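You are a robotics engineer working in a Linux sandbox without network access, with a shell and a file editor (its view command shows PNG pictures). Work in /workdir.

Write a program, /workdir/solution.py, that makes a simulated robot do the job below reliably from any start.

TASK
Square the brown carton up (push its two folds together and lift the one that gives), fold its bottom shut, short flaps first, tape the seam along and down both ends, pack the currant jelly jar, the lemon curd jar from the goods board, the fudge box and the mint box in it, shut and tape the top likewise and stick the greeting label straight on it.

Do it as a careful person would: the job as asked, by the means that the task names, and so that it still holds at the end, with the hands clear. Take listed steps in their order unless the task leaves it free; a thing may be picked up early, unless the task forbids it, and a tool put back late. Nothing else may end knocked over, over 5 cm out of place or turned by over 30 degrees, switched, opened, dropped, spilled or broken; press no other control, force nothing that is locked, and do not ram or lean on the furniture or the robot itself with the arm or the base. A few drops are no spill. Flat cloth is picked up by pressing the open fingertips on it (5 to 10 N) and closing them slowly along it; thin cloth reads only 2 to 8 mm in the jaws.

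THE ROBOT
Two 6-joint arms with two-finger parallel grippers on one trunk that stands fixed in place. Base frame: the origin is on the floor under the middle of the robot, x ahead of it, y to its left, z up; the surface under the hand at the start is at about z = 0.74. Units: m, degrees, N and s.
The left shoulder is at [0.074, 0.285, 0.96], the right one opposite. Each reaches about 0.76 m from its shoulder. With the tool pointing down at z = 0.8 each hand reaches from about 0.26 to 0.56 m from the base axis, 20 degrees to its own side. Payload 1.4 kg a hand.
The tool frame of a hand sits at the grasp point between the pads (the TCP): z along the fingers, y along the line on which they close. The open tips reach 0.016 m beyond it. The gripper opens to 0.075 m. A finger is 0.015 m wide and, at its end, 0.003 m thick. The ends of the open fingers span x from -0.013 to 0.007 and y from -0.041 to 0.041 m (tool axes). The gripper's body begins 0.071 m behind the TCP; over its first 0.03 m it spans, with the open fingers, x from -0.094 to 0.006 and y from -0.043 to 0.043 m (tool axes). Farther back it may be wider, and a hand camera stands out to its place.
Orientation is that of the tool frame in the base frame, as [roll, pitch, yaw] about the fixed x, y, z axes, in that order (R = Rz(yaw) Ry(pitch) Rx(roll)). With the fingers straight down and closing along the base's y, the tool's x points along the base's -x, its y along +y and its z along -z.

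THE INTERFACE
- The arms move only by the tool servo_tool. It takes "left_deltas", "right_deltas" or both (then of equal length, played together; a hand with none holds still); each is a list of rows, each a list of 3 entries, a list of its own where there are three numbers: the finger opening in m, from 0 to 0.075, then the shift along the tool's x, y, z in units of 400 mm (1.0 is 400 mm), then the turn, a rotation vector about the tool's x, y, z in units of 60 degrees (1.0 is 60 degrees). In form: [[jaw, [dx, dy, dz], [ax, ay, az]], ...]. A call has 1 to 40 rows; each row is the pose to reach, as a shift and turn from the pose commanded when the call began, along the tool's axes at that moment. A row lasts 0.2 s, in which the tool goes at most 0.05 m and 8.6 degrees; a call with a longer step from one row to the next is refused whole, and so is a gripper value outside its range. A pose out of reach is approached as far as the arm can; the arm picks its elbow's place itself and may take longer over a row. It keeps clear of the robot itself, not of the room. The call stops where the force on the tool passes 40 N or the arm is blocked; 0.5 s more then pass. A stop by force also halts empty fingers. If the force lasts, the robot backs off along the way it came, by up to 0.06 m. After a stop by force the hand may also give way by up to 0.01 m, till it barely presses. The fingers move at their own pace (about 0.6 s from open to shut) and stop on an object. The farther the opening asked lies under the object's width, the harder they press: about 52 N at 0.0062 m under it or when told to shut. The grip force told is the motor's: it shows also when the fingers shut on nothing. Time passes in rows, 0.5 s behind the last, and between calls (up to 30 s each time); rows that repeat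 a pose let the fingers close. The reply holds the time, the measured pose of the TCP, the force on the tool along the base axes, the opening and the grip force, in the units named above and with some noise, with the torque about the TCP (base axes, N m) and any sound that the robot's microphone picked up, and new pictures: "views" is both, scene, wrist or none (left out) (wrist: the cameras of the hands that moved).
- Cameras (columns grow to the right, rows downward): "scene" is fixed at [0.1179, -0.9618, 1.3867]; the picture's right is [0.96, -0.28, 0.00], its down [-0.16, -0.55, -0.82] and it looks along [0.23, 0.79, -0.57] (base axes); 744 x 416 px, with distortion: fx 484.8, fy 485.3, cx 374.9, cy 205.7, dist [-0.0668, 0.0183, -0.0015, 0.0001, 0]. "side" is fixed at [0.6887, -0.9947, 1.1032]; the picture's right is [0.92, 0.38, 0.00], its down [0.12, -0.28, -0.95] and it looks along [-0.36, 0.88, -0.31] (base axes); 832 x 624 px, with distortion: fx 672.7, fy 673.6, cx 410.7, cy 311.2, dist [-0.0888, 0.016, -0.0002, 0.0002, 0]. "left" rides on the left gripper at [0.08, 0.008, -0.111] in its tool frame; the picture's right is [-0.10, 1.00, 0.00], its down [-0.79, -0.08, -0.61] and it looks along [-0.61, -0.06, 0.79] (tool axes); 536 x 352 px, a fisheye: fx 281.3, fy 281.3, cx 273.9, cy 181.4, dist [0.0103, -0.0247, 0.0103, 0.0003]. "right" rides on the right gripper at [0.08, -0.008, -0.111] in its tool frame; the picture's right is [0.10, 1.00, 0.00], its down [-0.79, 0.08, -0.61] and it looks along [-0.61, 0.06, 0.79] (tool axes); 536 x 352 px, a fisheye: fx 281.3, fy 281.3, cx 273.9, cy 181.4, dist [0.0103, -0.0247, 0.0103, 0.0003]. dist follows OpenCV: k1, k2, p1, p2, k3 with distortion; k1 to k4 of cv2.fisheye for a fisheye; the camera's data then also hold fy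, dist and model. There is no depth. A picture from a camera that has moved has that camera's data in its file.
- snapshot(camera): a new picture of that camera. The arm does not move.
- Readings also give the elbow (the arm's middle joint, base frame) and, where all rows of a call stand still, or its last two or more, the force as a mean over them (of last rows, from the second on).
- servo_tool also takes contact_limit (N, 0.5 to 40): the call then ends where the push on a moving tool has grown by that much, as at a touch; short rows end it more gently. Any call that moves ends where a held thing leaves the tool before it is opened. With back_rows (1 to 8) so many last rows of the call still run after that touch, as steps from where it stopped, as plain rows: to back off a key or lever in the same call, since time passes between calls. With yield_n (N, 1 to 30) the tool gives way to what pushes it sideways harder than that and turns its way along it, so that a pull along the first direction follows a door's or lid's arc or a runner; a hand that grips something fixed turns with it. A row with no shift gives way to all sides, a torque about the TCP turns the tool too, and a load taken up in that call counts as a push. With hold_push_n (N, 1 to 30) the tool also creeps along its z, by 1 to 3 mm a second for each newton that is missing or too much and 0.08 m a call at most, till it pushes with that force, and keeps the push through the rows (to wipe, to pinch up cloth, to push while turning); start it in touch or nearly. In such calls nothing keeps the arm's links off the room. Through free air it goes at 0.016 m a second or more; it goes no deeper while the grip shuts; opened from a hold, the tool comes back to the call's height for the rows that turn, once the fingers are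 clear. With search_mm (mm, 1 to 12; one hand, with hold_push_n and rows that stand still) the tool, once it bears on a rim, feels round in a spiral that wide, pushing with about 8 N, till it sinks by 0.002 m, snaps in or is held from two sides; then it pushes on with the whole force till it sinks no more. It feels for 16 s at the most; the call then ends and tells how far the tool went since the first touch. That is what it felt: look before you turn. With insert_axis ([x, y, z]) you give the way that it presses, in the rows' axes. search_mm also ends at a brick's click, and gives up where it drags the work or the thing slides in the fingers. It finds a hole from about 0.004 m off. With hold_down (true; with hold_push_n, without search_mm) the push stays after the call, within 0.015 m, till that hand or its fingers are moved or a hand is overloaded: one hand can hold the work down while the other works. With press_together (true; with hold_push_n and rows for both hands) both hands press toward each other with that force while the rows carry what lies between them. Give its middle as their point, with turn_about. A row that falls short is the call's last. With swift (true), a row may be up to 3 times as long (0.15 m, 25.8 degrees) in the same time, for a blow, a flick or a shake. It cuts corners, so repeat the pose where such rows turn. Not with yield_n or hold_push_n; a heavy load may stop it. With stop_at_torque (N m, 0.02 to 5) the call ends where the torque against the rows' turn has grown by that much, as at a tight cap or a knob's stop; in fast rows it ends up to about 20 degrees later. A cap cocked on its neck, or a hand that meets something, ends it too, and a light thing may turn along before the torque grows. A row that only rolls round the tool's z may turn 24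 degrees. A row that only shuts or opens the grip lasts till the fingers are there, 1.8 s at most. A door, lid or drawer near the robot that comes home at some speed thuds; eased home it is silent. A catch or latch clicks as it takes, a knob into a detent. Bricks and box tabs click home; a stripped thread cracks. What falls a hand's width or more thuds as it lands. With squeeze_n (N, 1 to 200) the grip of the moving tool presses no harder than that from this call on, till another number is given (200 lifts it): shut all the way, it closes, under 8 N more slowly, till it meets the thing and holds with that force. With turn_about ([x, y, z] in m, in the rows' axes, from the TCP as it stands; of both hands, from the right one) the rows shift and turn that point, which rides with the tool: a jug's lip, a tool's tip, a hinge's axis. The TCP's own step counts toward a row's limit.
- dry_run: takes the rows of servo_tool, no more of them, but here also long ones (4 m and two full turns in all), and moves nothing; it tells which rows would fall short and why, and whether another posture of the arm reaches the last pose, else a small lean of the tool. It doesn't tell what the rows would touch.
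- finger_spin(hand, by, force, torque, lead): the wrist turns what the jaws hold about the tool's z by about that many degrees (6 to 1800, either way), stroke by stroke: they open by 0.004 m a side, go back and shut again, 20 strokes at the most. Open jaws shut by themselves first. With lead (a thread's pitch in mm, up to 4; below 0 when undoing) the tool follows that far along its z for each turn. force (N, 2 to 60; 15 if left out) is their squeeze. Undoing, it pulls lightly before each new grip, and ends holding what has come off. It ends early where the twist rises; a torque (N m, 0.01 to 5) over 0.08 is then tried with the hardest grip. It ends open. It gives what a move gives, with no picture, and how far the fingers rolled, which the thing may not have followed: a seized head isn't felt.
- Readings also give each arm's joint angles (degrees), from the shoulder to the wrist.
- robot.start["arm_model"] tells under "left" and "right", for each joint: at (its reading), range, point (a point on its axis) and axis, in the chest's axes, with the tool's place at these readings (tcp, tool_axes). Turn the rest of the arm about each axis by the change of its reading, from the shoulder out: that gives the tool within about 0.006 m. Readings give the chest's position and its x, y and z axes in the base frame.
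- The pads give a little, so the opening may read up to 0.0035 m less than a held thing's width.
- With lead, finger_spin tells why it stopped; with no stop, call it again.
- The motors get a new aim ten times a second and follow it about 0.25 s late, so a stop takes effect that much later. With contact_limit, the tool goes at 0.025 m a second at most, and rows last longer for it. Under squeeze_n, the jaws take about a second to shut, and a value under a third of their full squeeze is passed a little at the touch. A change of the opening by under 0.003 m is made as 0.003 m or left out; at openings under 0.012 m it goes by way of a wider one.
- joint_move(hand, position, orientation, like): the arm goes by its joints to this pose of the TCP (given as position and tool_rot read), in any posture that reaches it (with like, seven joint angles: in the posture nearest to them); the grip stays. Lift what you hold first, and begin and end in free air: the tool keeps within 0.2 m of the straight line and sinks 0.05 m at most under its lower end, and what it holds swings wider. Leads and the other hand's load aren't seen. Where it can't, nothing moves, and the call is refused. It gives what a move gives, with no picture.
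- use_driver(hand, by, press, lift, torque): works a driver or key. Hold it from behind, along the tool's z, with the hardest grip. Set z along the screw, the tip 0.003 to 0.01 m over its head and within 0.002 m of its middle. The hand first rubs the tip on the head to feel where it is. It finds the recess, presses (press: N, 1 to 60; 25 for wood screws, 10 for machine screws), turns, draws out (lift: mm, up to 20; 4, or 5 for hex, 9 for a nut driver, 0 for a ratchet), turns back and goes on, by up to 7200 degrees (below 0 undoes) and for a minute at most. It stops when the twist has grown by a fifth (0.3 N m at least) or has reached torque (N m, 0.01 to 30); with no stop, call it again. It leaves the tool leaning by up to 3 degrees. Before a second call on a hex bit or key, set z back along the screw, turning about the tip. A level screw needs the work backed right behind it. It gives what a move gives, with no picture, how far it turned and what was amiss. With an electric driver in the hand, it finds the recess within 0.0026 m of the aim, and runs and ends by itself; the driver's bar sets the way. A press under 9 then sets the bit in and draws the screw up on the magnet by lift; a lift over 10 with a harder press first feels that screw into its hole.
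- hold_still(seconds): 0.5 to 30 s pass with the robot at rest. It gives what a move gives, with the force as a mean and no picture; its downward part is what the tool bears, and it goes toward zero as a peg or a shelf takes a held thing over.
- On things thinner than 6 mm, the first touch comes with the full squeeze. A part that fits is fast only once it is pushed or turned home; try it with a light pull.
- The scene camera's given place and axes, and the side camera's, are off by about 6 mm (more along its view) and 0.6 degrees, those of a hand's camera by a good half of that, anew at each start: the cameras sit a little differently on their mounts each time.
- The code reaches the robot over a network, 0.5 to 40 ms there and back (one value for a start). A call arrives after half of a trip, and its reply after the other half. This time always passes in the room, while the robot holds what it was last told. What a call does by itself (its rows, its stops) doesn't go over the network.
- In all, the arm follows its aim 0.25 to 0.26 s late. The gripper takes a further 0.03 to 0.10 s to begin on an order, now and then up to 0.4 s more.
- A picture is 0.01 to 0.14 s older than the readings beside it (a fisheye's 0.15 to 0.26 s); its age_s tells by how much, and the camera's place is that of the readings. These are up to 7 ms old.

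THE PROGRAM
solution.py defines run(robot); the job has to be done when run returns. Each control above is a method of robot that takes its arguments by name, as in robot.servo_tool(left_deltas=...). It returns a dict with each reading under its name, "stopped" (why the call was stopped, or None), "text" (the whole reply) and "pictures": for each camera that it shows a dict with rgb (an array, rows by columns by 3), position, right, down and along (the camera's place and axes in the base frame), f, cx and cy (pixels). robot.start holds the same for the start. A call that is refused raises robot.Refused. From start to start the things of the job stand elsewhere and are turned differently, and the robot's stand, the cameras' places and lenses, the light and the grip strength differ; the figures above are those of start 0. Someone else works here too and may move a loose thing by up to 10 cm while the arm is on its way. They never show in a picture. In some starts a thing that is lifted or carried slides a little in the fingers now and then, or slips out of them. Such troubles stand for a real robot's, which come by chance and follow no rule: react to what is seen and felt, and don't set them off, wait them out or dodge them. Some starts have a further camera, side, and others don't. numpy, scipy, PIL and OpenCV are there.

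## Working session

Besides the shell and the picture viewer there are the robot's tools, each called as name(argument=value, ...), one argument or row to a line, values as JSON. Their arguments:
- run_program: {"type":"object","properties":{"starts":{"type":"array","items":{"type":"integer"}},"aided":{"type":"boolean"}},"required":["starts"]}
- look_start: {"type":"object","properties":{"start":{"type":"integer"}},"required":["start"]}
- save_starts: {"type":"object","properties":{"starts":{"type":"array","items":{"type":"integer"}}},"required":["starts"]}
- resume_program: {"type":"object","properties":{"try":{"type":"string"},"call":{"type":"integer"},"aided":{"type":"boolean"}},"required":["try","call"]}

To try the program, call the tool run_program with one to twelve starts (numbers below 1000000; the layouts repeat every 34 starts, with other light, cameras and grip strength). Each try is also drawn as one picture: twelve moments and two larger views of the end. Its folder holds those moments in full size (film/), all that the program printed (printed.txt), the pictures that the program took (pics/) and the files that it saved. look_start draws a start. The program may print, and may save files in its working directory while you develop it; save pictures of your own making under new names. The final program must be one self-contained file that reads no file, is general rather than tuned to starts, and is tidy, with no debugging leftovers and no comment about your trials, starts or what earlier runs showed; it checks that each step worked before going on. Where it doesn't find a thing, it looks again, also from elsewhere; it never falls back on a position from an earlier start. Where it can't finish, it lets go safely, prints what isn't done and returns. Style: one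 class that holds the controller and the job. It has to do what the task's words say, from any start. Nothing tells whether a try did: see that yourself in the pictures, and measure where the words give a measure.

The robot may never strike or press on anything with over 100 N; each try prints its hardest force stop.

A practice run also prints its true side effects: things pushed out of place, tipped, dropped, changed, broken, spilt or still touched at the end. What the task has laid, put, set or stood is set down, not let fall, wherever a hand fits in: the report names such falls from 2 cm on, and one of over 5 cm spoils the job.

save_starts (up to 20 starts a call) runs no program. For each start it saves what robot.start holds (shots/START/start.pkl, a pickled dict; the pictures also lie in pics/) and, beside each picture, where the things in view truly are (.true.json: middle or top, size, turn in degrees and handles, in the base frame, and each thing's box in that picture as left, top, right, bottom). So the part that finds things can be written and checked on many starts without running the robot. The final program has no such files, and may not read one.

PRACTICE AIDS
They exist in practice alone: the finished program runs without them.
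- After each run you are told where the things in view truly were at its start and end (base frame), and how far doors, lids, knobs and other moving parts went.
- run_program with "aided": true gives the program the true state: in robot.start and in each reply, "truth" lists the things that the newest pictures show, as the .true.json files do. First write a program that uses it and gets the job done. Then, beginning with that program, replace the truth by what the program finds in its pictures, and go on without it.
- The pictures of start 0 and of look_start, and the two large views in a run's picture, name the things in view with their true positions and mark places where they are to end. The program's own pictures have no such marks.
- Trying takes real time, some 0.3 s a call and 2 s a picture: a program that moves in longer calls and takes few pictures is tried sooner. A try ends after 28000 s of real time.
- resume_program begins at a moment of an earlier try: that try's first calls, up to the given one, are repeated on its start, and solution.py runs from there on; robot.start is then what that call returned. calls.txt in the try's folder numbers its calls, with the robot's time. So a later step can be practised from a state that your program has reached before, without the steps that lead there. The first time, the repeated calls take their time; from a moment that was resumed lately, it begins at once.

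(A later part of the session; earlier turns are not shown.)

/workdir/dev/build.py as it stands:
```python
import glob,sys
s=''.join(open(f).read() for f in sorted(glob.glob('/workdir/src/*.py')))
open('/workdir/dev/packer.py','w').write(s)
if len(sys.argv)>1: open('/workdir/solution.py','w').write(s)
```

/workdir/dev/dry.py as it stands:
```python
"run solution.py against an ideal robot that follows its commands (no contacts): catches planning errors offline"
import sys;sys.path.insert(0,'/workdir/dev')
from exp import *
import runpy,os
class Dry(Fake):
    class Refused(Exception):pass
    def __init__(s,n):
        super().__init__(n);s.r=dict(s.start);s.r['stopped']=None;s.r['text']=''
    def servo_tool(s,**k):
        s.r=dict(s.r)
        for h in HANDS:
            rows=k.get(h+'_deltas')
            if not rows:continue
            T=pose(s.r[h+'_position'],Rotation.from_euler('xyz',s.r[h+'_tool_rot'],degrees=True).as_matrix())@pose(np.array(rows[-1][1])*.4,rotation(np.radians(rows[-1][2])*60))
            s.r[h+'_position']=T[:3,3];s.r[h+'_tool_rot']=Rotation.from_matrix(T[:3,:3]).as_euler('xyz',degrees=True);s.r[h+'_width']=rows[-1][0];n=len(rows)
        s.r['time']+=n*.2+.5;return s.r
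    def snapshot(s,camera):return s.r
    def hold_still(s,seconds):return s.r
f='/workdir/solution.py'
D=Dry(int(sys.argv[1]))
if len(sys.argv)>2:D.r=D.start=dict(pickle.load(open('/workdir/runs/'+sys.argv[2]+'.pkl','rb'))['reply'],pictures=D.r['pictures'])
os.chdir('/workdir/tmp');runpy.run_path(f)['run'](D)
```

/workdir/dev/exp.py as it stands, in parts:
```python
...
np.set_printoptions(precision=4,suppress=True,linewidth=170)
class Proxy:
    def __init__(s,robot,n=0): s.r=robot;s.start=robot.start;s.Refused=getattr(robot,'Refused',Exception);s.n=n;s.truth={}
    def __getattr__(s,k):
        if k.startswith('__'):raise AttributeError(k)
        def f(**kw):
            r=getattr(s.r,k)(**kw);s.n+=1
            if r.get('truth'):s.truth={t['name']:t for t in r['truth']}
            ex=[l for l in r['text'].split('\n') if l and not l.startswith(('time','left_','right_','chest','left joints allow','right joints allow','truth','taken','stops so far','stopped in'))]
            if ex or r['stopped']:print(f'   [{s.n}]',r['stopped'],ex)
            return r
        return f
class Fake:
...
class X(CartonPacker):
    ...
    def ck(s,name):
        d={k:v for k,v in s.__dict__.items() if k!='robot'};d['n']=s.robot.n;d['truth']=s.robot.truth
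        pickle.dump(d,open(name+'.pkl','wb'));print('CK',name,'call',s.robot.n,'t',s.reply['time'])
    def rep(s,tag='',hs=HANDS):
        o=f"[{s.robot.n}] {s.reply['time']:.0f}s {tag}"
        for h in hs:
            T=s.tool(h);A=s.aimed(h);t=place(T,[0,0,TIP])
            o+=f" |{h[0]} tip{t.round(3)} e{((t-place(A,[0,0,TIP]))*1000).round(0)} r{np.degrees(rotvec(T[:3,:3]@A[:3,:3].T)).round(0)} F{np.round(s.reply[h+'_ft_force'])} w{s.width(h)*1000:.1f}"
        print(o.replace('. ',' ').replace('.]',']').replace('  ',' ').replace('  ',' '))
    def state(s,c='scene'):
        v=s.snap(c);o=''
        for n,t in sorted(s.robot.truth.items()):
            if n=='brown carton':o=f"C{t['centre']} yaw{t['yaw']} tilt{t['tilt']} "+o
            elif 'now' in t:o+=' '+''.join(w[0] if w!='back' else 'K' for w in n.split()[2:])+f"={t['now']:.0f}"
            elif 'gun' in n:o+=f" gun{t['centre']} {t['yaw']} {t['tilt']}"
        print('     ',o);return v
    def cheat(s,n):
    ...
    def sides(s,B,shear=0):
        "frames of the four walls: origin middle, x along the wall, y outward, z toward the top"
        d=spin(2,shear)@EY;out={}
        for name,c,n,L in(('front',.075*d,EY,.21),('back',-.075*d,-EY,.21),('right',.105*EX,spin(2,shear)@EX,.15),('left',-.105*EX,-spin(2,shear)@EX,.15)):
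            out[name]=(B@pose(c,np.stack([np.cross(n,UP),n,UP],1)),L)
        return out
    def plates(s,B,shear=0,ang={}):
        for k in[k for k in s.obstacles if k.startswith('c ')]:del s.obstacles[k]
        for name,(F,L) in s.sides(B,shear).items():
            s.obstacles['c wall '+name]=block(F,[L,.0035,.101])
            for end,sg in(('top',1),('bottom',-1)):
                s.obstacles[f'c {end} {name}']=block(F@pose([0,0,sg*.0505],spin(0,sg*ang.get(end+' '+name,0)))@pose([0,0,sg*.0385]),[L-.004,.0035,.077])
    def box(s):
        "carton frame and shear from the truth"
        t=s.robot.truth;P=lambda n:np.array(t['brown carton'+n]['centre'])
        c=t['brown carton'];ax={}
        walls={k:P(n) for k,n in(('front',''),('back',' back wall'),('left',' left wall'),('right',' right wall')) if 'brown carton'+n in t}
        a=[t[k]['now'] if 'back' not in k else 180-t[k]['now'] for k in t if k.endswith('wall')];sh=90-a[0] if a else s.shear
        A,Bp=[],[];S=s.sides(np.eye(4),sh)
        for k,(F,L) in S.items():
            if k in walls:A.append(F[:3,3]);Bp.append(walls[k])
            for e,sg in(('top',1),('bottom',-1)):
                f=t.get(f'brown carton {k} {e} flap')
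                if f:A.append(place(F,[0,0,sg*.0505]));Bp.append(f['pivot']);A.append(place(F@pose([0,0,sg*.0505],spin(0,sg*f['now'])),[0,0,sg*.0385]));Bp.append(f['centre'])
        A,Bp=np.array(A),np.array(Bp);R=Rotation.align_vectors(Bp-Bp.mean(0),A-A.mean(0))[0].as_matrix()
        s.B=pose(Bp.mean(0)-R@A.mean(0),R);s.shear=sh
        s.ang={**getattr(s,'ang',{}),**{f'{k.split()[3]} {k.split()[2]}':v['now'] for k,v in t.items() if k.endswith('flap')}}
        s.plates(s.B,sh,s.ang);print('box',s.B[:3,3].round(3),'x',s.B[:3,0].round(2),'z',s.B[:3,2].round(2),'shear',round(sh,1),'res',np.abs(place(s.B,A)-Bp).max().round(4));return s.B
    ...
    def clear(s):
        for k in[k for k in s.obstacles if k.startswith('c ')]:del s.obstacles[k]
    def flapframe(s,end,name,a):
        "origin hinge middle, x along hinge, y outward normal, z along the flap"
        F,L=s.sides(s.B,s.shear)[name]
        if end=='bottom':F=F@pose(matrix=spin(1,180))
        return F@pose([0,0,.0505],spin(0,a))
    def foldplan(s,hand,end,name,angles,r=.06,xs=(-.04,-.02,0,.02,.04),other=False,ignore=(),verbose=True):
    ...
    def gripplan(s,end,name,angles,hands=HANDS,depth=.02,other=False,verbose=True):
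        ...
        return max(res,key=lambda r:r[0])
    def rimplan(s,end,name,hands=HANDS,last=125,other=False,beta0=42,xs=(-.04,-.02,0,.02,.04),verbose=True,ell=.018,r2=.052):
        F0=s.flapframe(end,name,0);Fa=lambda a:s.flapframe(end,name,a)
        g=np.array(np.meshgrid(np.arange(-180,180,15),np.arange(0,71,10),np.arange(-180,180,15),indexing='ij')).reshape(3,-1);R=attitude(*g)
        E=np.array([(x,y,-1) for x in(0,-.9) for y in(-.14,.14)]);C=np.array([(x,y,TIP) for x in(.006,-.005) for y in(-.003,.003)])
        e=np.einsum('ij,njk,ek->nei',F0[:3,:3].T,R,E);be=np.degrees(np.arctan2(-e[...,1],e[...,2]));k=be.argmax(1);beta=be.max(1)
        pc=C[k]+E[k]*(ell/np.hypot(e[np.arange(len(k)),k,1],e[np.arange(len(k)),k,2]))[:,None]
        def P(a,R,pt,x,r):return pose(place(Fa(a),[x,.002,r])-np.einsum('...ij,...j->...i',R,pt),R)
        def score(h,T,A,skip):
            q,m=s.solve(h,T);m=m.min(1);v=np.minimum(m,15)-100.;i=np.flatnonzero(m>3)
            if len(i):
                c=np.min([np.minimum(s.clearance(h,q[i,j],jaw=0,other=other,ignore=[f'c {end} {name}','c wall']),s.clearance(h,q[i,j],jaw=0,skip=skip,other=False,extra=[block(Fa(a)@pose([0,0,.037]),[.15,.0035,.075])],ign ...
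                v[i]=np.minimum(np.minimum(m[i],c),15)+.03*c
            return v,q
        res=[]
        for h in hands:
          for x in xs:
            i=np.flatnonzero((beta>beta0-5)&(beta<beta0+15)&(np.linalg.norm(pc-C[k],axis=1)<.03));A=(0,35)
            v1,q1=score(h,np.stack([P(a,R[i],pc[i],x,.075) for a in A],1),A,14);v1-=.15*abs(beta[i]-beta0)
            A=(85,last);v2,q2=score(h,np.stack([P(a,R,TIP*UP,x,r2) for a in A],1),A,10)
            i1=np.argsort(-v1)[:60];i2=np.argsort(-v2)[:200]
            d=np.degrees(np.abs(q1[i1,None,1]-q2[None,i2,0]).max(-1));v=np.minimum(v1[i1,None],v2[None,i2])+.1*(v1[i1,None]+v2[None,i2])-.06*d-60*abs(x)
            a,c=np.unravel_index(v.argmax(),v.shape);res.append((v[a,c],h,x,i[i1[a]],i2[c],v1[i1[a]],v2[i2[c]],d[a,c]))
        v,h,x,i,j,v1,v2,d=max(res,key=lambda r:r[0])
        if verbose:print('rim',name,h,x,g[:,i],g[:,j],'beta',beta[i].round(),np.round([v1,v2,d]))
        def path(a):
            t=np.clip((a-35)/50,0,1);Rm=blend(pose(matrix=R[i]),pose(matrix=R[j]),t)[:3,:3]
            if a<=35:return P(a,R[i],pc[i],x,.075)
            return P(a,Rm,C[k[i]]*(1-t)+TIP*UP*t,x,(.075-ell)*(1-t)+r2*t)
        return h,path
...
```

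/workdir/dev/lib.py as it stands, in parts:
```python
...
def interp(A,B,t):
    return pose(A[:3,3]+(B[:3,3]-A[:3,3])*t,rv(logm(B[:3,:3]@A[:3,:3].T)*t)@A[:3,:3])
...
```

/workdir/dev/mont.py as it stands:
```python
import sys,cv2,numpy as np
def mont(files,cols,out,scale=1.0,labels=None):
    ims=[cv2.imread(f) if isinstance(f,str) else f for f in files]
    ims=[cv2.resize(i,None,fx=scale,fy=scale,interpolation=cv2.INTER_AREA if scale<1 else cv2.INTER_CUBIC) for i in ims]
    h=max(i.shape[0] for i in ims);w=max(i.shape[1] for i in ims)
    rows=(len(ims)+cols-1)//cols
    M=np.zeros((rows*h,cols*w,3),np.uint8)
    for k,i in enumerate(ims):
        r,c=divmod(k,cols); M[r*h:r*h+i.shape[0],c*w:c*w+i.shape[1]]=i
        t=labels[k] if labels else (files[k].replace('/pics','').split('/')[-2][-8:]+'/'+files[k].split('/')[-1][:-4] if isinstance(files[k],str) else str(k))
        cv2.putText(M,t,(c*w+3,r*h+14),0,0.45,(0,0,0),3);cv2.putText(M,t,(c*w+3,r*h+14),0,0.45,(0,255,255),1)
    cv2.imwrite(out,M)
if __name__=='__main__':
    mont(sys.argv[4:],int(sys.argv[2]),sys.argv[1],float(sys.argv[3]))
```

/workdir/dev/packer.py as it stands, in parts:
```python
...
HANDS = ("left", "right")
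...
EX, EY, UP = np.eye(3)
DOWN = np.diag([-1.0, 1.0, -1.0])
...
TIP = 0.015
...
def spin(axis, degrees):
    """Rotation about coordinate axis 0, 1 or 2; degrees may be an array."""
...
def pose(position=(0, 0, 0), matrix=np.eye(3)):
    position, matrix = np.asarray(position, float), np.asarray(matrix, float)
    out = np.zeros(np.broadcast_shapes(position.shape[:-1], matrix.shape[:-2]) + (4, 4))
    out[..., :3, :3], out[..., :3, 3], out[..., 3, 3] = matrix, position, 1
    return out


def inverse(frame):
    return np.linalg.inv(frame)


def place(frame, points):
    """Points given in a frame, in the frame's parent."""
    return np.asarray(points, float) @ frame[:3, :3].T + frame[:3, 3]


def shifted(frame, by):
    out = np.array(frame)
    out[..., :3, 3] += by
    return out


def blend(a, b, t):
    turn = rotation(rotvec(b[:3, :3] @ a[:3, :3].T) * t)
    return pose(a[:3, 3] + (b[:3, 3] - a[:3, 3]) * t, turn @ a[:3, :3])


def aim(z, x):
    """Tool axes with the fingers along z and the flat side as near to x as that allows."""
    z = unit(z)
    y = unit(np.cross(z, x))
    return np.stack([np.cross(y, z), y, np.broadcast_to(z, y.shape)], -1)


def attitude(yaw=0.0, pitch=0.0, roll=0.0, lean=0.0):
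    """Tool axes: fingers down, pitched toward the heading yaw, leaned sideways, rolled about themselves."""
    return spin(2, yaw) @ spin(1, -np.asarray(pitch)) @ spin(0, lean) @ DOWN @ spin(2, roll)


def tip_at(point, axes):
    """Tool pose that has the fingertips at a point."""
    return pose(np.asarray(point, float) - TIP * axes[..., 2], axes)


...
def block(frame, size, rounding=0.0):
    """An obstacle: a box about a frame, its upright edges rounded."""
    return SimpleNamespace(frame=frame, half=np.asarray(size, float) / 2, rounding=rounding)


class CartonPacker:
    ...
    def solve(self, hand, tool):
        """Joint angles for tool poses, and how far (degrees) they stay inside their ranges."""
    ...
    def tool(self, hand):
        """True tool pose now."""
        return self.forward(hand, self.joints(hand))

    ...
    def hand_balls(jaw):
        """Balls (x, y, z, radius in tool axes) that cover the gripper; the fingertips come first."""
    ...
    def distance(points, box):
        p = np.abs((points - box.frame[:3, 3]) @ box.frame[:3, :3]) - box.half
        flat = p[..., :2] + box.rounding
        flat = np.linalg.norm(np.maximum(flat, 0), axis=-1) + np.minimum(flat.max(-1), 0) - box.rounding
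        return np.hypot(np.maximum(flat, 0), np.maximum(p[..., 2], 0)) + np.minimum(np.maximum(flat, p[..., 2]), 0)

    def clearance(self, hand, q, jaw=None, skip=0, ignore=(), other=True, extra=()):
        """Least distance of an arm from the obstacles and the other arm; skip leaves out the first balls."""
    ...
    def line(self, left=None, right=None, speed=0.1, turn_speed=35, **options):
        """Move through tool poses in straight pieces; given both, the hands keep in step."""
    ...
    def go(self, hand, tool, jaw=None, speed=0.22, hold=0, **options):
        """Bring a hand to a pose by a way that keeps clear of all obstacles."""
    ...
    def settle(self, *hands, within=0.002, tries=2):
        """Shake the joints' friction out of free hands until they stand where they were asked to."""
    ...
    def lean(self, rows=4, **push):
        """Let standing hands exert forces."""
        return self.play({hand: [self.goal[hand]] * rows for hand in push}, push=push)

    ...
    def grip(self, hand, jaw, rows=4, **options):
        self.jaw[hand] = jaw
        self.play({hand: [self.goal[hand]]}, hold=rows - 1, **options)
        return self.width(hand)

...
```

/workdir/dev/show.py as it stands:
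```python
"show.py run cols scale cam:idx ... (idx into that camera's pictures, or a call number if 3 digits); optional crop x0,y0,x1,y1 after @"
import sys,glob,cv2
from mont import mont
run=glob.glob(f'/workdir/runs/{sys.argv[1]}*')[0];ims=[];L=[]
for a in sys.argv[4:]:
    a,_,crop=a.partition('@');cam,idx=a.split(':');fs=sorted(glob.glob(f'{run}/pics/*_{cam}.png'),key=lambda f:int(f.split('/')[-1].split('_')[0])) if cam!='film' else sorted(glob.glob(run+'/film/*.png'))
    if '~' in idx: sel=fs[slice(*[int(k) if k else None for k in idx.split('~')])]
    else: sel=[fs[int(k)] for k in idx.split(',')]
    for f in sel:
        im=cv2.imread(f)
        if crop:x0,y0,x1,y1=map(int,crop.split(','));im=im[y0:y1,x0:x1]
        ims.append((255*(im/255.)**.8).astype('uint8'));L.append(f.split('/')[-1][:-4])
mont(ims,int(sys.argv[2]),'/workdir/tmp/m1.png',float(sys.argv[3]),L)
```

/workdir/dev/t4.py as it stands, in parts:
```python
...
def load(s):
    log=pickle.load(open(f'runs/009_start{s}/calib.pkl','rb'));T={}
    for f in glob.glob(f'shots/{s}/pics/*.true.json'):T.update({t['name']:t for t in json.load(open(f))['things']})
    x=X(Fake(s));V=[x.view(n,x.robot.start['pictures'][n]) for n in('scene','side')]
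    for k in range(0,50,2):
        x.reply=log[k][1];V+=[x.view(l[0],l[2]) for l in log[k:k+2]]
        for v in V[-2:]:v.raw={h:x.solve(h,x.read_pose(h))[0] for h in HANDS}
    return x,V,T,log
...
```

```bash
cd /workdir && python3 - <<'E'
s=open('dev/exp.py').read()
s=s.replace("""(('front',.075*d,EY,.21),('back',-.075*d,-EY,.21),('right',.105*EX,spin(2,shear)@EX,.15),('left',-.105*EX,-spin(2,shear)@EX,.15))""","""(('front',.0767*d,EY,.21),('back',-.0767*d,-EY,.21),('right',.1062*EX,spin(2,shear)@EX,.15),('left',-.1062*EX,-spin(2,shear)@EX,.15))""")
s=s.replace("F@pose([0,0,sg*.0505],spin(0,sg*ang.get(end+' '+name,0)))@pose([0,0,sg*.0385]),[L-.004,.0035,.077]","F@pose([0,0,sg*HZ[name]],spin(0,sg*ang.get(end+' '+name,0)))@pose([0,0,sg*.038]),[L-.004,.0035,.076]")
s=s.replace("A.append(place(F,[0,0,sg*.0505]));Bp.append(f['pivot']);A.append(place(F@pose([0,0,sg*.0505],spin(0,sg*f['now'])),[0,0,sg*.0385]))","A.append(place(F,[0,0,sg*HZ[k]]));Bp.append(f['pivot']);A.append(place(F@pose([0,0,sg*HZ[k]],spin(0,sg*f['now'])),[0,0,sg*.038]))")
s=s.replace("return F@pose([0,0,.0505],spin(0,a))","return F@pose([0,0,HZ[name]],spin(0,a))")
s=s.replace("class Proxy:","HZ=dict(front=.051,back=.051,left=.047,right=.047)\nclass Proxy:")
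a=s.index("    def rimplan");s=s[:a]
s+='''    def creaseplan(s,end,name,hands=HANDS,mid=55,last=122,other=False,verbose=True,jaw=.03):
        L=.15 if name in('left','right') else .21;res=[];F=lambda a:s.flapframe(end,name,a);inw=-F(0)[:3,1];ig=[f'c {end} {name}']
        xs=np.linspace(-L/2+.015,L/2-.015,9)
        g=np.array(np.meshgrid(xs,np.arange(-60,61,10),[1,-1],indexing='ij')).reshape(3,-1);th=np.radians(g[1])[:,None]
        G=tip_at(np.c_[g[0],0*g[0],0*g[0]+.056],aim(-np.cos(th)*UP+np.sin(th)*EX,g[2][:,None]*EX));sy=np.sign(G[:,1,1])
        T=np.stack([F(0)@shifted(G,-.03*G[:,:3,2])]+[F(a)@G for a in(0,mid/2,mid)],1)
        R=attitude(*np.array(np.meshgrid(np.arange(-180,180,20),np.arange(0,51,10),np.arange(-180,180,15),indexing='ij')).reshape(3,-1))
        P=lambda a,R,x,sy:pose(place(F(a),[x,.002,np.interp(a,[mid,last],[.056,.052])])-R@[0,sy*jaw/2,TIP],R)
        for h in hands:
            q,m=s.solve(h,T);v1=np.minimum(np.minimum(m.min(1),s.clearance(h,q,jaw=.004,other=other,ignore=ig).min(1)*1e3),15)
            for i in np.argsort(-v1+abs(g[1])*.02)[:24]:
                Rk=R[((R[:,:,1]*sy[i])@inw<-.7)&((R[:,:,1]*sy[i])[:,2]<.3)];q2,m2=s.solve(h,np.stack([P(a,Rk,g[0,i],sy[i]) for a in(85,last)],1));m2=m2.min(1)
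                d=np.degrees(np.abs(q2[:,0]-q[i,-1]).max(1));k=np.flatnonzero((m2>2)&(d<90))
                if not len(k):continue
                c=np.min([s.clearance(h,q2[k,j],jaw=jaw,skip=8,other=other,ignore=ig,extra=[block(F(a)@pose([0,0,.02]),[L,.0035,.04])]) for j,a in enumerate((85,last))],0)*1e3
                v2=np.minimum(np.minimum(m2[k],c+4),15);v=np.minimum(v1[i],v2)+.1*(v1[i]+v2)-.04*d[k];j=v.argmax();res.append((v[j],h,i,Rk[k[j]],v1[i],v2[j],d[k[j]]))
        v,h,i,R1,*info=max(res,key=lambda r:r[0])
        if verbose:print('crease',name,h,g[:,i],R1[:,2].round(2),np.round(info))
        R0=(F(mid)@G[i])[:3,:3]
        return SimpleNamespace(v=v,hand=h,G=G[i],F=F,sy=sy[i],jaw=jaw,mid=mid,last=last,roll=lambda a:P(a,blend(pose(matrix=R0),pose(matrix=R1),np.clip((a-mid)/30,0,1))[:3,:3],g[0,i],sy[i]))
    def bend(s,p,to,cam='side',press=7,a0=0):
        h=p.hand;T=p.F(a0)@p.G
        s.go(h,shifted(T,-.03*T[:3,2]),.03);s.settle(h);s.line(**{h:T},speed=.05);s.grip(h,0)
        s.bearing[h]=place(inverse(p.G),[0,0,0]);s.lean(**{h:-press*UP})
        for a in to:
            s.line(**{h:[p.F(x)@p.G for x in np.linspace(a0,a,5)[1:]]},speed=.05,turn_speed=25);a0=a;s.rep(a,[h]);s.state(cam)
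    def rollover(s,p,F=6,wait=15,cam='side',leave=True):
        h=p.hand;s.jaw[h]=p.jaw;s.bearing[h]=np.array([0,p.sy*p.jaw/2,TIP]);inw=-p.F(0)[:3,1]
        s.line(**{h:p.roll(p.mid+2)},speed=.03,hold=2,push={h:-F*UP+inw})
        s.line(**{h:[p.roll(k) for k in np.linspace(p.mid,p.last,8)[1:]]},speed=.04,turn_speed=25,hold=1,push={h:-F*UP});s.rep(p.last,[h])
        if wait:s.robot.hold_still(seconds=wait)
        s.state(cam)
        if leave:
            s.line(**{h:[p.roll(k) for k in(105,85)]+[shifted(p.roll(85),.02*UP),shifted(p.roll(85),.04*UP-.02*p.roll(85)[:3,2])]},speed=.06,push={h:[0*UP]*3});s.bearing[h]=TIP*UP;s.state(cam);s.box()
'''
open('dev/exp.py','w').write(s)
E
cat > solution.py <<'E'
import sys;sys.path.insert(0,'/workdir/dev')
from exp import *
def run(robot):
    b=X(robot,'042_start3/f');b.box();b.bearing['right']=TIP*UP
    p=b.creaseplan('bottom','right');b.bend(p,[55]);b.rollover(p);b.ck('short')
    p=b.creaseplan('bottom','back',last=90);b.bend(p,[10,20,30,45,55]);b.ck('long1')
E
time python3 dev/dry.py 3 042_start3/f 2>&1 | grep -v "^      C" | cut -c1-200 | tail -20
```

```text
box [ 0.465 -0.133  0.866] x [-0.93  0.36 -0.  ] z [ 0. -0. -1.] shear 2.7 res 0.0009
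crease right right [-0.06 60.   -1.  ] [ 0.03 -0.17 -0.98] [-4. 15. 80.]
[124] 235s 55 |r tip[ 0.385 -0.184 0.909] e[ 1 -16 -36] r[-7 -4 3] F[-1 1 -1] w0.0
[127] 242s 122 |r tip[ 0.394 -0.168 0.872] e[ -3 5 -17] r[ 1 2 -0] F[-1 1 -1] w30.0
box [ 0.465 -0.133  0.866] x [-0.93  0.36 -0.  ] z [ 0. -0. -1.] shear 2.7 res 0.0009
CK short call 131 t 244.9
crease back right [  0.09 -50.    -1.  ] [ 0.59 -0.49 -0.64] [-4.  7. 36.]
[138] 257s 10 |r tip[ 0.334 -0.157 0.933] e[-20 4 -40] r[ 2 11 1] F[-1 1 -1] w0.0
[140] 259s 20 |r tip[ 0.338 -0.148 0.931] e[-18 4 -39] r[ 3 10 -1] F[-1 1 -1] w0.0
[142] 260s 30 |r tip[ 0.343 -0.141 0.928] e[-17 3 -38] r[ 4 9 -3] F[-1 1 -1] w0.0
[144] 261s 45 |r tip[ 0.35 -0.132 0.922] e[-14 1 -35] r[ 5 7 -4] F[-1 1 -1] w0.0
[146] 263s 55 |r tip[ 0.355 -0.128 0.917] e[-12 -0 -32] r[ 5 4 -5] F[-1 1 -1] w0.0
CK long1 call 147 t 262.6000000000001
real	0m4.695s
user	0m4.795s
sys	0m0.079s
```

```bash
cd /workdir && cat > solution.py <<'E'
import sys;sys.path.insert(0,'/workdir/dev')
from exp import *
def run(robot):
    b=X(robot,'042_start3/f');b.box();b.bearing['right']=TIP*UP
    p=b.creaseplan('bottom','right',mid=45);b.bend(p,[45]);b.rollover(p);b.ck('short')
    p=b.creaseplan('bottom','back',mid=45,last=90);b.bend(p,[10,20,30,45]);b.ck('long1')
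E
time python3 dev/dry.py 3 042_start3/f 2>&1 | grep -v "^      C" | cut -c1-200 | grep crease
```

```text
crease right right [ 0.015 50.    -1.   ] [ 0.6   0.22 -0.77] [11. 11. 69.]
crease back right [  0. -50.   1.] [ 0.38 -0.32 -0.87] [12. 15. 35.]
real	0m4.327s
user	0m4.369s
sys	0m0.128s
```

resume_program(
  try="042_start3",
  call=117,
  aided=true,
)

```text
start 3: the program crashed; ended at 266 s after 14 calls; force stops 0; side effects: visit carton right bottom is still touched; picture: runs/043_start3/film.png
truly, at the start (base frame, m): brown carton middle [0.469, -0.156, 0.742], turned -86.0 degrees; currant jelly jar middle [0.5, 0.061, 0.784], turned 170.0 degrees; brown carton inside top [0.425, -0.159, 0.818], turned -86.0 degrees; lemon curd jar middle [0.411, 0.077, 0.784], turned 170.0 degrees; fudge box middle [0.516, 0.155, 0.769], turned 170.0 degrees; mint box middle [0.427, 0.17, 0.769], turned 170.0 degrees; greeting label middle [0.71, 0.081, 0.815], turned -79.0 degrees; brown carton left bottom flap middle [0.382, -0.132, 0.748], turned to 0.0 degrees (shut 90.0, open 0.0); brown carton front bottom flap middle [0.38, -0.162, 0.742], turned to 0.0 degrees (shut 90.0, open 0.0); brown carton left wall middle [0.467, -0.126, 0.748], turned to 2.0 degrees (shut 90.0, open 0.0); brown carton back bottom flap middle [0.391, -0.312, 0.751], turned to 0.0 degrees (shut 90.0, open 0.0); brown carton right bottom flap middle [0.397, -0.341, 0.744], turned to -0.0 degrees (shut 90.0, open 0.0); brown carton left top flap middle [0.552, -0.12, 0.748], turned to 0.0 degrees (shut 90.0, open 0.0); goods board middle [0.463, 0.115, 0.744], turned 170.0 degrees; brown carton back wall middle [0.479, -0.305, 0.751], turned to 178.0 degrees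 (shut 90.0, open 0.0); brown carton front top flap middle [0.558, -0.15, 0.742], turned to 0.0 degrees (shut 90.0, open 0.0)
truly, at the end (base frame, m): brown carton middle [0.531, -0.112, 0.866], turned 137.0 degrees; currant jelly jar middle [0.5, 0.061, 0.784], turned 170.0 degrees; brown carton inside top [0.479, -0.169, 0.911], turned 137.0 degrees; lemon curd jar middle [0.411, 0.077, 0.784], turned 170.0 degrees; fudge box middle [0.516, 0.155, 0.769], turned 170.0 degrees; mint box middle [0.427, 0.17, 0.769], turned 170.0 degrees; greeting label middle [0.71, 0.081, 0.815], turned -79.0 degrees; brown carton right bottom flap middle [0.41, -0.105, 0.947], turned to 26.0 degrees (shut 90.0, open 0.0); brown carton back bottom flap middle [0.422, -0.22, 0.955], turned to 0.1 degrees (shut 90.0, open 0.0); brown carton right wall middle [0.398, -0.094, 0.866], turned to 87.0 degrees (shut 90.0, open 0.0); brown carton front bottom flap middle [0.532, -0.112, 0.955], turned to -1.4 degrees (shut 90.0, open 0.0); brown carton back wall middle [0.422, -0.22, 0.866], turned to 93.0 degrees (shut 90.0, open 0.0); brown carton left bottom flap middle [0.529, -0.212, 0.924], turned to 73.9 degrees (shut 90.0, open 0.0); brown carton right top flap middle [0.397, -0.093, 0.781], turned to -1.4 degrees (shut 90.0, open 0.0); brown carton left wall middle [0.555, -0.239, 0.866], turned to 87.0 degrees (shut 90.0, open 0.0); brown carton back top flap middle [0.422, -0.22, 0.778], turned to 0.9 degrees (shut 90.0, open 0.0)
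truly, parts that move: brown carton left bottom flap turns from 90 (shut) to 0 (open) degrees: 0 at the start, 0 to 126.5 on the way, 73.9 at the end; brown carton front bottom flap turns from 90 (shut) to 0 (open) degrees: 0 at the start, -7.9 to 0 on the way, -1.4 at the end; brown carton left wall turns from 90 (shut) to 0 (open) degrees: 2 at the start, 2 to 87.4 on the way, 87 at the end; brown carton back bottom flap turns from 90 (shut) to 0 (open) degrees: 0 at the start, -0.9 to 0.7 on the way, 0.1 at the end; brown carton right bottom flap turns from 90 (shut) to 0 (open) degrees: -0 at the start, -0 to 49 on the way, 26 at the end; brown carton left top flap turns from 90 (shut) to 0 (open) degrees: 0 at the start, 0 to 0 on the way, 0 at the end; brown carton back wall turns from 90 (shut) to 0 (open) degrees: 178 at the start, 92.6 to 178 on the way, 93 at the end; brown carton front top flap turns from 90 (shut) to 0 (open) degrees: 0 at the start, 0 to 16.6 on the way, 16.6 at the end
box [ 0.465 -0.133  0.866] x [-0.93  0.36 -0.  ] z [ 0. -0. -1.] shear 2.7 res 0.0009
crease right right [ 0.015 50.    -1.   ] [ 0.6   0.22 -0.77] [11. 11. 69.]
[123] 237s 45 |r tip[ 0.408 -0.096 0.954] e[-0 1 1] r[-0 -1 0] F[-5 2 6] w2.6
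      C[0.497, -0.062, 0.866] yaw159.0 tilt90  Kbf=1 Kw=93 fbf=-1 ftf=1 lbf=74 lw=87 rbf=44 rtf=-0 rw=87
[126] 243s 122 |r tip[ 0.447 -0.07 0.946] e[27 42 56] r[11 -9 3] F[-4 -2 17] w31.4
      C[0.536, -0.065, 0.862] yaw136.0 tilt85  Kbf=0 Ktf=-1 Kw=93 fbf=-1 ftf=17 lbf=74 lw=87 rbf=49 rtf=-3 rw=87
      C[0.531, -0.111, 0.866] yaw137.0 tilt90  Kbf=0 Ktf=1 Kw=93 fbf=-1 lbf=74 lw=87 rbf=26 rtf=-1 rw=87
box [ 0.476 -0.165  0.866] x [-0.73  0.68  0.  ] z [-0. -0. -1.] shear 3.0 res 0.001
CK short call 130 t 261.3
crease back left [ -0.0225 -60.       1.    ] [ 0.59 -0.49 -0.64] [10. 15. 37.]
   [131] None ['left hand out of reach, approached as far as the arm can: row 7 (row 7: the arm would meet the other arm; short by 0.01 m and 2.0 degrees)']
Traceback (most recent call last):
  File "solution.py", line 6, in run
    p=b.creaseplan('bottom','back',mid=45,last=90);b.bend(p,[10,20,30,45]);b.ck('long1')
                                                   ~~~~~~^^^^^^^^^^^^^^^^^
  File "/workdir/dev/exp.py", line 224, in bend
    s.go(h,shifted(T,-.03*T[:3,2]),.03);s.settle(h);s.line(**{h:T},speed=.05);s.grip(h,0)
    ~~~~^^^^^^^^^^^^^^^^^^^^^^^^^^^^^^^
  File "/workdir/dev/packer.py", line 463, in go
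    raise Unfinished(f"the {hand} arm was stopped on its way")
packer.Unfinished: the left arm was stopped on its way
```

```bash
cd /workdir/dev; rm -f ../tmp/m1.png; python3 show.py 043 4 0.55 side:-7,-6,-5,-1@100,0,736,520
```

```text
Traceback (most recent call last):
  File "/workdir/dev/show.py", line 8, in <module>
    else: sel=[fs[int(k)] for k in idx.split(',')]
               ~~^^^^^^^^
IndexError: list index out of range
```

View /workdir/tmp/m1.png

```text
The path /workdir/tmp/m1.png does not exist. Please provide a valid path.
```

```bash
cd /workdir/dev; rm -f ../tmp/m1.png; python3 show.py 043 3 0.7 side:-3,-2,-1@100,0,736,520
```

```text
(no output)
```

View /workdir/tmp/m1.png

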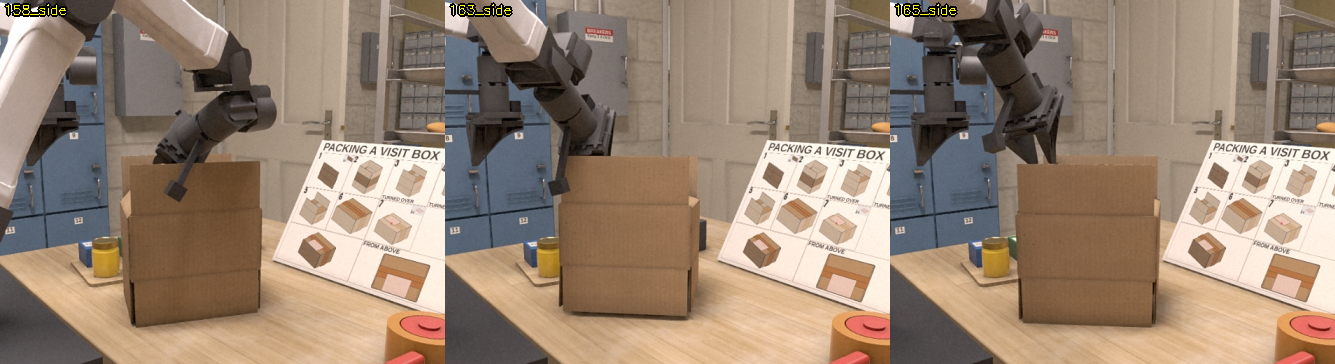

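```bash
cd /workdir && python3 - <<'E'
s=open('dev/exp.py').read()
a=s.index("    def creaseplan");c=s.index("    def bend")
s=s[:a]+'''    def creasepose(s,g,a,mid=55,jaw=.03):
        "tool pose in the frame of the upright flap; g=(x,theta0,flip,theta1,gamma1)"
        t=np.clip((a-mid)/30,0,1);R=spin(0,min(a,mid)*(1-t)+g[4]*t)@spin(1,g[1]*(1-t)+g[3]*t)@spin(2,90-90*g[2])@DOWN
        p=np.stack([g[0],0*g[0]+.002*(a>mid),0*g[0]+np.interp(a,[mid,125],[.056,.052])],-1)@spin(0,a).T
        return pose(p-np.einsum('...ij,...j->...i',R,np.stack([0*g[2],g[2]*jaw/2*(a>mid),0*g[2]+TIP],-1)),R)
    def creaseplan(s,end,name,hands=HANDS,mid=55,last=122,other=False,verbose=True,jaw=.03):
        L=.15 if name in('left','right') else .21;F=lambda a:s.flapframe(end,name,a);ig=[f'c {end} {name}']
        key=(end,name,mid,last,tuple(round(s.ang.get(f'{end} {k}',0),-1) for k in('left','right','front','back')))
        if key not in CACHE:
            g=np.array(np.meshgrid(np.linspace(-L/2+.015,L/2-.015,9),np.arange(-60,61,10),[1,-1],np.arange(-40,41,10),[-20,-5,10,25],indexing='ij')).reshape(5,-1);g=g[:,abs(g[1]-g[3])<=30]
            T=np.stack([s.creasepose(g,a,mid) for a in(0,mid/2,mid,mid+1,mid+15,min(mid+30,last),last)],1);T=np.concatenate([shifted(T[:,:1],-.03*T[:,:1,:3,2]),T],1)
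            bl=s.hand_balls(jaw)[4:];W=F(0)@T;P=np.einsum('okij,nj->okni',W[...,:3,:3],bl[:,:3])+W[:,:,None,:3,3]
            c=np.min([(s.distance(P,o)-bl[:,3]).min((1,2)) for n,o in s.obstacles.items() if n.startswith('c ') and n not in ig],0)*1e3
            CACHE[key]=(g[:,c>0],T[c>0],c[c>0])
        g,T,c=CACHE[key];res=[]
        for h in hands:
            q,m=s.solve(h,F(0)@T);m=m.min(1);v=np.minimum(np.minimum(m,c),15)+.02*(np.minimum(m,30)+c)-.02*abs(g[1]-g[3])
            k=np.argsort(-v)[:30];v=np.minimum(v[k],s.clearance(h,q[k],jaw=jaw,skip=14,other=other,ignore=ig).min(1)*1e3+3);i=k[v.argmax()];res.append((v.max(),h,g[:,i],m[i],c[i]))
        v,h,gi,m,c=max(res,key=lambda r:r[0])
        if verbose:print('crease',name,h,gi,np.round([v,m,c]))
        return SimpleNamespace(v=v,hand=h,g=gi,G=s.creasepose(gi,0),F=F,sy=gi[2],jaw=jaw,mid=mid,last=last,roll=lambda a:F(0)@s.creasepose(gi,a,mid))
'''+s[c:]
s=s.replace("class Proxy:","CACHE={}\nclass Proxy:")
open('dev/exp.py','w').write(s)
E
cat > dev/t14.py <<'E'
import sys;sys.path.insert(0,'/workdir/dev')
from exp import *
b=X(Fake(3));b.cheat(3);b.shear=0;b.ang={}
for k in list(b.obstacles):
    if k.startswith(('goods','gun','feeder')):del b.obstacles[k]
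for end,z,R in(('bottom',.867,spin(0,180)),('top',.793,np.eye(3))):
 for cx,cy in((.38,-.25),(.38,-.1),(.44,-.25),(.44,-.1),(.5,-.18)):
  o=f'{end} {cx} {cy}'
  for yaw in range(0,180,20):
    b.B=pose([cx,cy,z],spin(2,yaw)@R);b.plates(b.B,0,{})
    p=[b.creaseplan(end,n,verbose=False) for n in('left','right')]
    o+=f' |{yaw}: '+' '.join(f'{x.hand[0]}{x.v:.0f}' for x in p)
  print(o)
for k,(g,T,c) in CACHE.items():print(k,len(c),c.max(),g[:,np.argsort(-c)[:3]].T)
E
time python3 dev/t14.py
```

```text
bottom 0.38 -0.25 |0: r-29 r-0 |20: r-28 r2 |40: r-17 r5 |60: r0 r10 |80: r10 r11 |100: r13 r13 |120: r11 r9 |140: r10 r-4 |160: r5 r-19
bottom 0.38 -0.1 |0: r-22 r2 |20: l5 r-27 |40: l5 l5 |60: r-24 l5 |80: r-1 r8 |100: r8 r10 |120: r12 r11 |140: r10 r10 |160: r10 r0
bottom 0.44 -0.25 |0: r-40 r-47 |20: r-37 r-33 |40: r-20 r2 |60: r0 r10 |80: r10 r10 |100: r10 r12 |120: r10 r5 |140: r5 r-3 |160: r-3 r-28
bottom 0.44 -0.1 |0: r-50 r-63 |20: l-22 r-110 |40: l5 l-33 |60: r-32 l-13 |80: r0 r5 |100: r10 r10 |120: r10 r10 |140: r10 r5 |160: r5 r-3
bottom 0.5 -0.18 |0: r-124 r-136 |20: r-141 r-157 |40: r-98 r-108 |60: r-12 r-38 |80: r5 r5 |100: r10 r10 |120: r10 r10 |140: r5 r0 |160: r-77 r-55
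top 0.38 -0.25 |0: r-21 r14 |20: r-21 r14 |40: r-7 r14 |60: r3 r16 |80: r10 r16 |100: r13 r13 |120: r16 r10 |140: r16 r2 |160: r14 r-9
top 0.38 -0.1 |0: r-15 r10 |20: l5 r5 |40: l10 l10 |60: l5 r11 |80: r2 r13 |100: r10 r13 |120: r13 r13 |140: r14 r10 |160: r13 r3
top 0.44 -0.25 |0: r-32 r2 |20: r-29 r3 |40: r-14 r10 |60: r5 r13 |80: r10 r13 |100: r13 r13 |120: r13 r10 |140: r13 r1 |160: r10 r-18
top 0.44 -0.1 |0: r-27 r-2 |20: l0 r-57 |40: l6 l5 |60: r-17 l5 |80: r5 r10 |100: r10 r13 |120: r13 r13 |140: r13 r10 |160: r10 r-1
top 0.5 -0.18 |0: r-98 r-83 |20: r-116 r-105 |40: r-69 r-56 |60: r-2 r5 |80: r7 r10 |100: r13 r13 |120: r13 r10 |140: r10 r4 |160: r-20 r-25
('bottom', 'left', 55, 122, (0, 0, 0, 0)) 280 16.14166240014333 [[ -0.045   0.      1.      0.    -20.   ]
 [  0.045   0.     -1.      0.    -20.   ]
 [  0.045   0.     -1.      0.     -5.   ]]
('bottom', 'right', 55, 122, (0, 0, 0, 0)) 280 16.14166240014333 [[ -0.045   0.      1.      0.    -20.   ]
 [  0.045   0.     -1.      0.    -20.   ]
 [ -0.045   0.      1.      0.     -5.   ]]
('top', 'left', 55, 122, (0, 0, 0, 0)) 280 16.14166240014333 [[ -0.045   0.      1.      0.    -20.   ]
 [  0.045   0.     -1.      0.    -20.   ]
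 [  0.045   0.     -1.      0.     -5.   ]]
('top', 'right', 55, 122, (0, 0, 0, 0)) 280 16.14166240014333 [[ -0.045   0.      1.      0.    -20.   ]
 [  0.045   0.     -1.      0.    -20.   ]
 [ -0.045   0.      1.      0.     -5.   ]]
real	0m17.553s
user	0m16.645s
sys	0m0.961s
```

```bash
cd /workdir && cat > solution.py <<'E'
import sys;sys.path.insert(0,'/workdir/dev')
from exp import *
def run(robot):
    b=X(robot,'036_start3/over');h='right';G=inverse(b.box())@b.tool(h);b.clear()
    E=lambda fy:pose([.42,-.19,.74+.127],spin(2,fy)@spin(0,180))@G
    print([(fy,b.solve(h,shifted(E(fy),.015*UP))[1].round()) for fy in range(90,180,10)])
    fy=min(f for f in range(110,180,5) if b.solve(h,shifted(E(f),.015*UP))[1]>4)
    b.line(right=[shifted(E(f),.015*UP) for f in np.linspace(159,fy,4)[1:]],speed=.08);b.line(right=E(fy),speed=.03);b.load[h]=None;b.grip(h,.04);b.line(right=shifted(E(fy),-.04*E(fy)[:3,2]));b.state('side');b.box()
    if b.B[1,0]<.5:b.B=E(fy)@inverse(G);b.plates(b.B,b.shear,b.ang);b.box=lambda:0
    b.ck('p3')
    for n in('left','right'):
        p=b.creaseplan('bottom',n,['right']);b.bend(p,[55]);b.rollover(p);b.ck(n)
    p=b.creaseplan('bottom','back',['right'],mid=45,last=90);b.bend(p,[10,20,30,45]);b.ck('long1')
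E
sed -i "s/d={k:v for k,v in s.__dict__.items() if k!='robot'}/d={k:v for k,v in s.__dict__.items() if k not in('robot','box')}/" dev/exp.py
time python3 dev/dry.py 3 036_start3/over 2>&1 | grep -v "^      C" | cut -c1-200 | tail -20
```

```text
crease right right [ -0.015 -10.      1.    -10.     -5.   ] [11. 11. 11.]
[85] 138s 55 |r tip[ 0.377 -0.158 0.908] e[ -2 -20 -39] r[-9 1 1] F[ 9 -2 1] w0.0
[88] 144s 122 |r tip[ 0.374 -0.159 0.87 ] e[ -8 -6 -20] r[-2 3 -0] F[ 9 -2 1] w30.0
CK right call 92 t 146.50000000000003
crease back right [  0.09 -60.    -1.   -40.   -20.  ] [-22. -22.   5.]
[99] 159s 10 |r tip[ 0.324 -0.124 0.949] e[ 0 -5 -24] r[-3 -1 2] F[ 9 -2 1] w0.0
[101] 160s 20 |r tip[ 0.337 -0.12 0.942] e[ 5 -5 -28] r[-2 -3 2] F[ 9 -2 1] w0.0
Traceback (most recent call last):
  File "/workdir/dev/dry.py", line 22, in <module>
    os.chdir('/workdir/tmp');runpy.run_path(f)['run'](D)
                             ~~~~~~~~~~~~~~~~~~~~~~~~^^^
  File "/workdir/solution.py", line 13, in run
    p=b.creaseplan('bottom','back',['right'],mid=45,last=90);b.bend(p,[10,20,30,45]);b.ck('long1')
                                                             ~~~~~~^^^^^^^^^^^^^^^^^
  File "/workdir/dev/exp.py", line 229, in bend
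    s.line(**{h:[p.F(x)@p.G for x in np.linspace(a0,a,5)[1:]]},speed=.05,turn_speed=25);a0=a;s.rep(a,[h]);s.state(cam)
    ~~~~~~^^^^^^^^^^^^^^^^^^^^^^^^^^^^^^^^^^^^^^^^^^^^^^^^^^^^^^^^^^^^^^^^^^^^^^^^^^^^^
  File "/workdir/dev/packer.py", line 434, in line
    raise Unfinished(f"a place is out of the {h} arm's reach")
packer.Unfinished: a place is out of the right arm's reach
real	0m10.198s
user	0m9.524s
sys	0m0.868s
```

```bash
cd /workdir && sed -i "s/'bottom','back'/'bottom','front'/" solution.py && python3 dev/dry.py 3 036_start3/over 2>&1 | grep -v "^      C" | cut -c1-200 | grep -v "^\[[0-9]"
```

```text
box [ 0.458 -0.153  0.875] x [-0.93  0.37 -0.07] z [ 0.07 -0.01 -1.  ] shear 7.2 res 0.0009
[(90, np.float64(50.0)), (100, np.float64(54.0)), (110, np.float64(60.0)), (120, np.float64(53.0)), (130, np.float64(46.0)), (140, np.float64(41.0)), (150, np.float64(37.0)), (160, np.float64(28.0)), 
box [ 0.458 -0.153  0.875] x [-0.93  0.37 -0.07] z [ 0.07 -0.01 -1.  ] shear 7.2 res 0.0009
CK p3 call 64 t 101.7
crease left right [  0.045  10.     -1.      0.    -20.   ] [12. 12. 12.]
CK left call 78 t 122.9
crease right right [ -0.015 -10.      1.    -10.     -5.   ] [11. 11. 11.]
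CK right call 92 t 146.50000000000003
crease front right [  0.09 -50.    -1.   -40.    -5.  ] [ 2.  1. 15.]
CK long1 call 106 t 162.9000000000001
```

```bash
cd /workdir && python3 - <<'E'
s=open('solution.py').read()
a=s.index("    p=b.creaseplan('bottom','front'")
s=s[:a]+'''    v,h,G=b.gripplan('bottom','front',(0,25,50),['right'])
    b.bend(SimpleNamespace(hand=h,G=G,F=lambda a:b.flapframe('bottom','front',a)),[10,20,30,50]);b.ck('long1')
'''
open('solution.py','w').write(s)
E
python3 dev/dry.py 3 036_start3/over 2>&1 | grep -v "^      C" | cut -c1-200 | grep -v "^\[[0-9]" | tail -2
```

```text
grip front right [ 0.09 50.    1.  ] 11.0 10.0
CK long1 call 106 t 162.9000000000001
```

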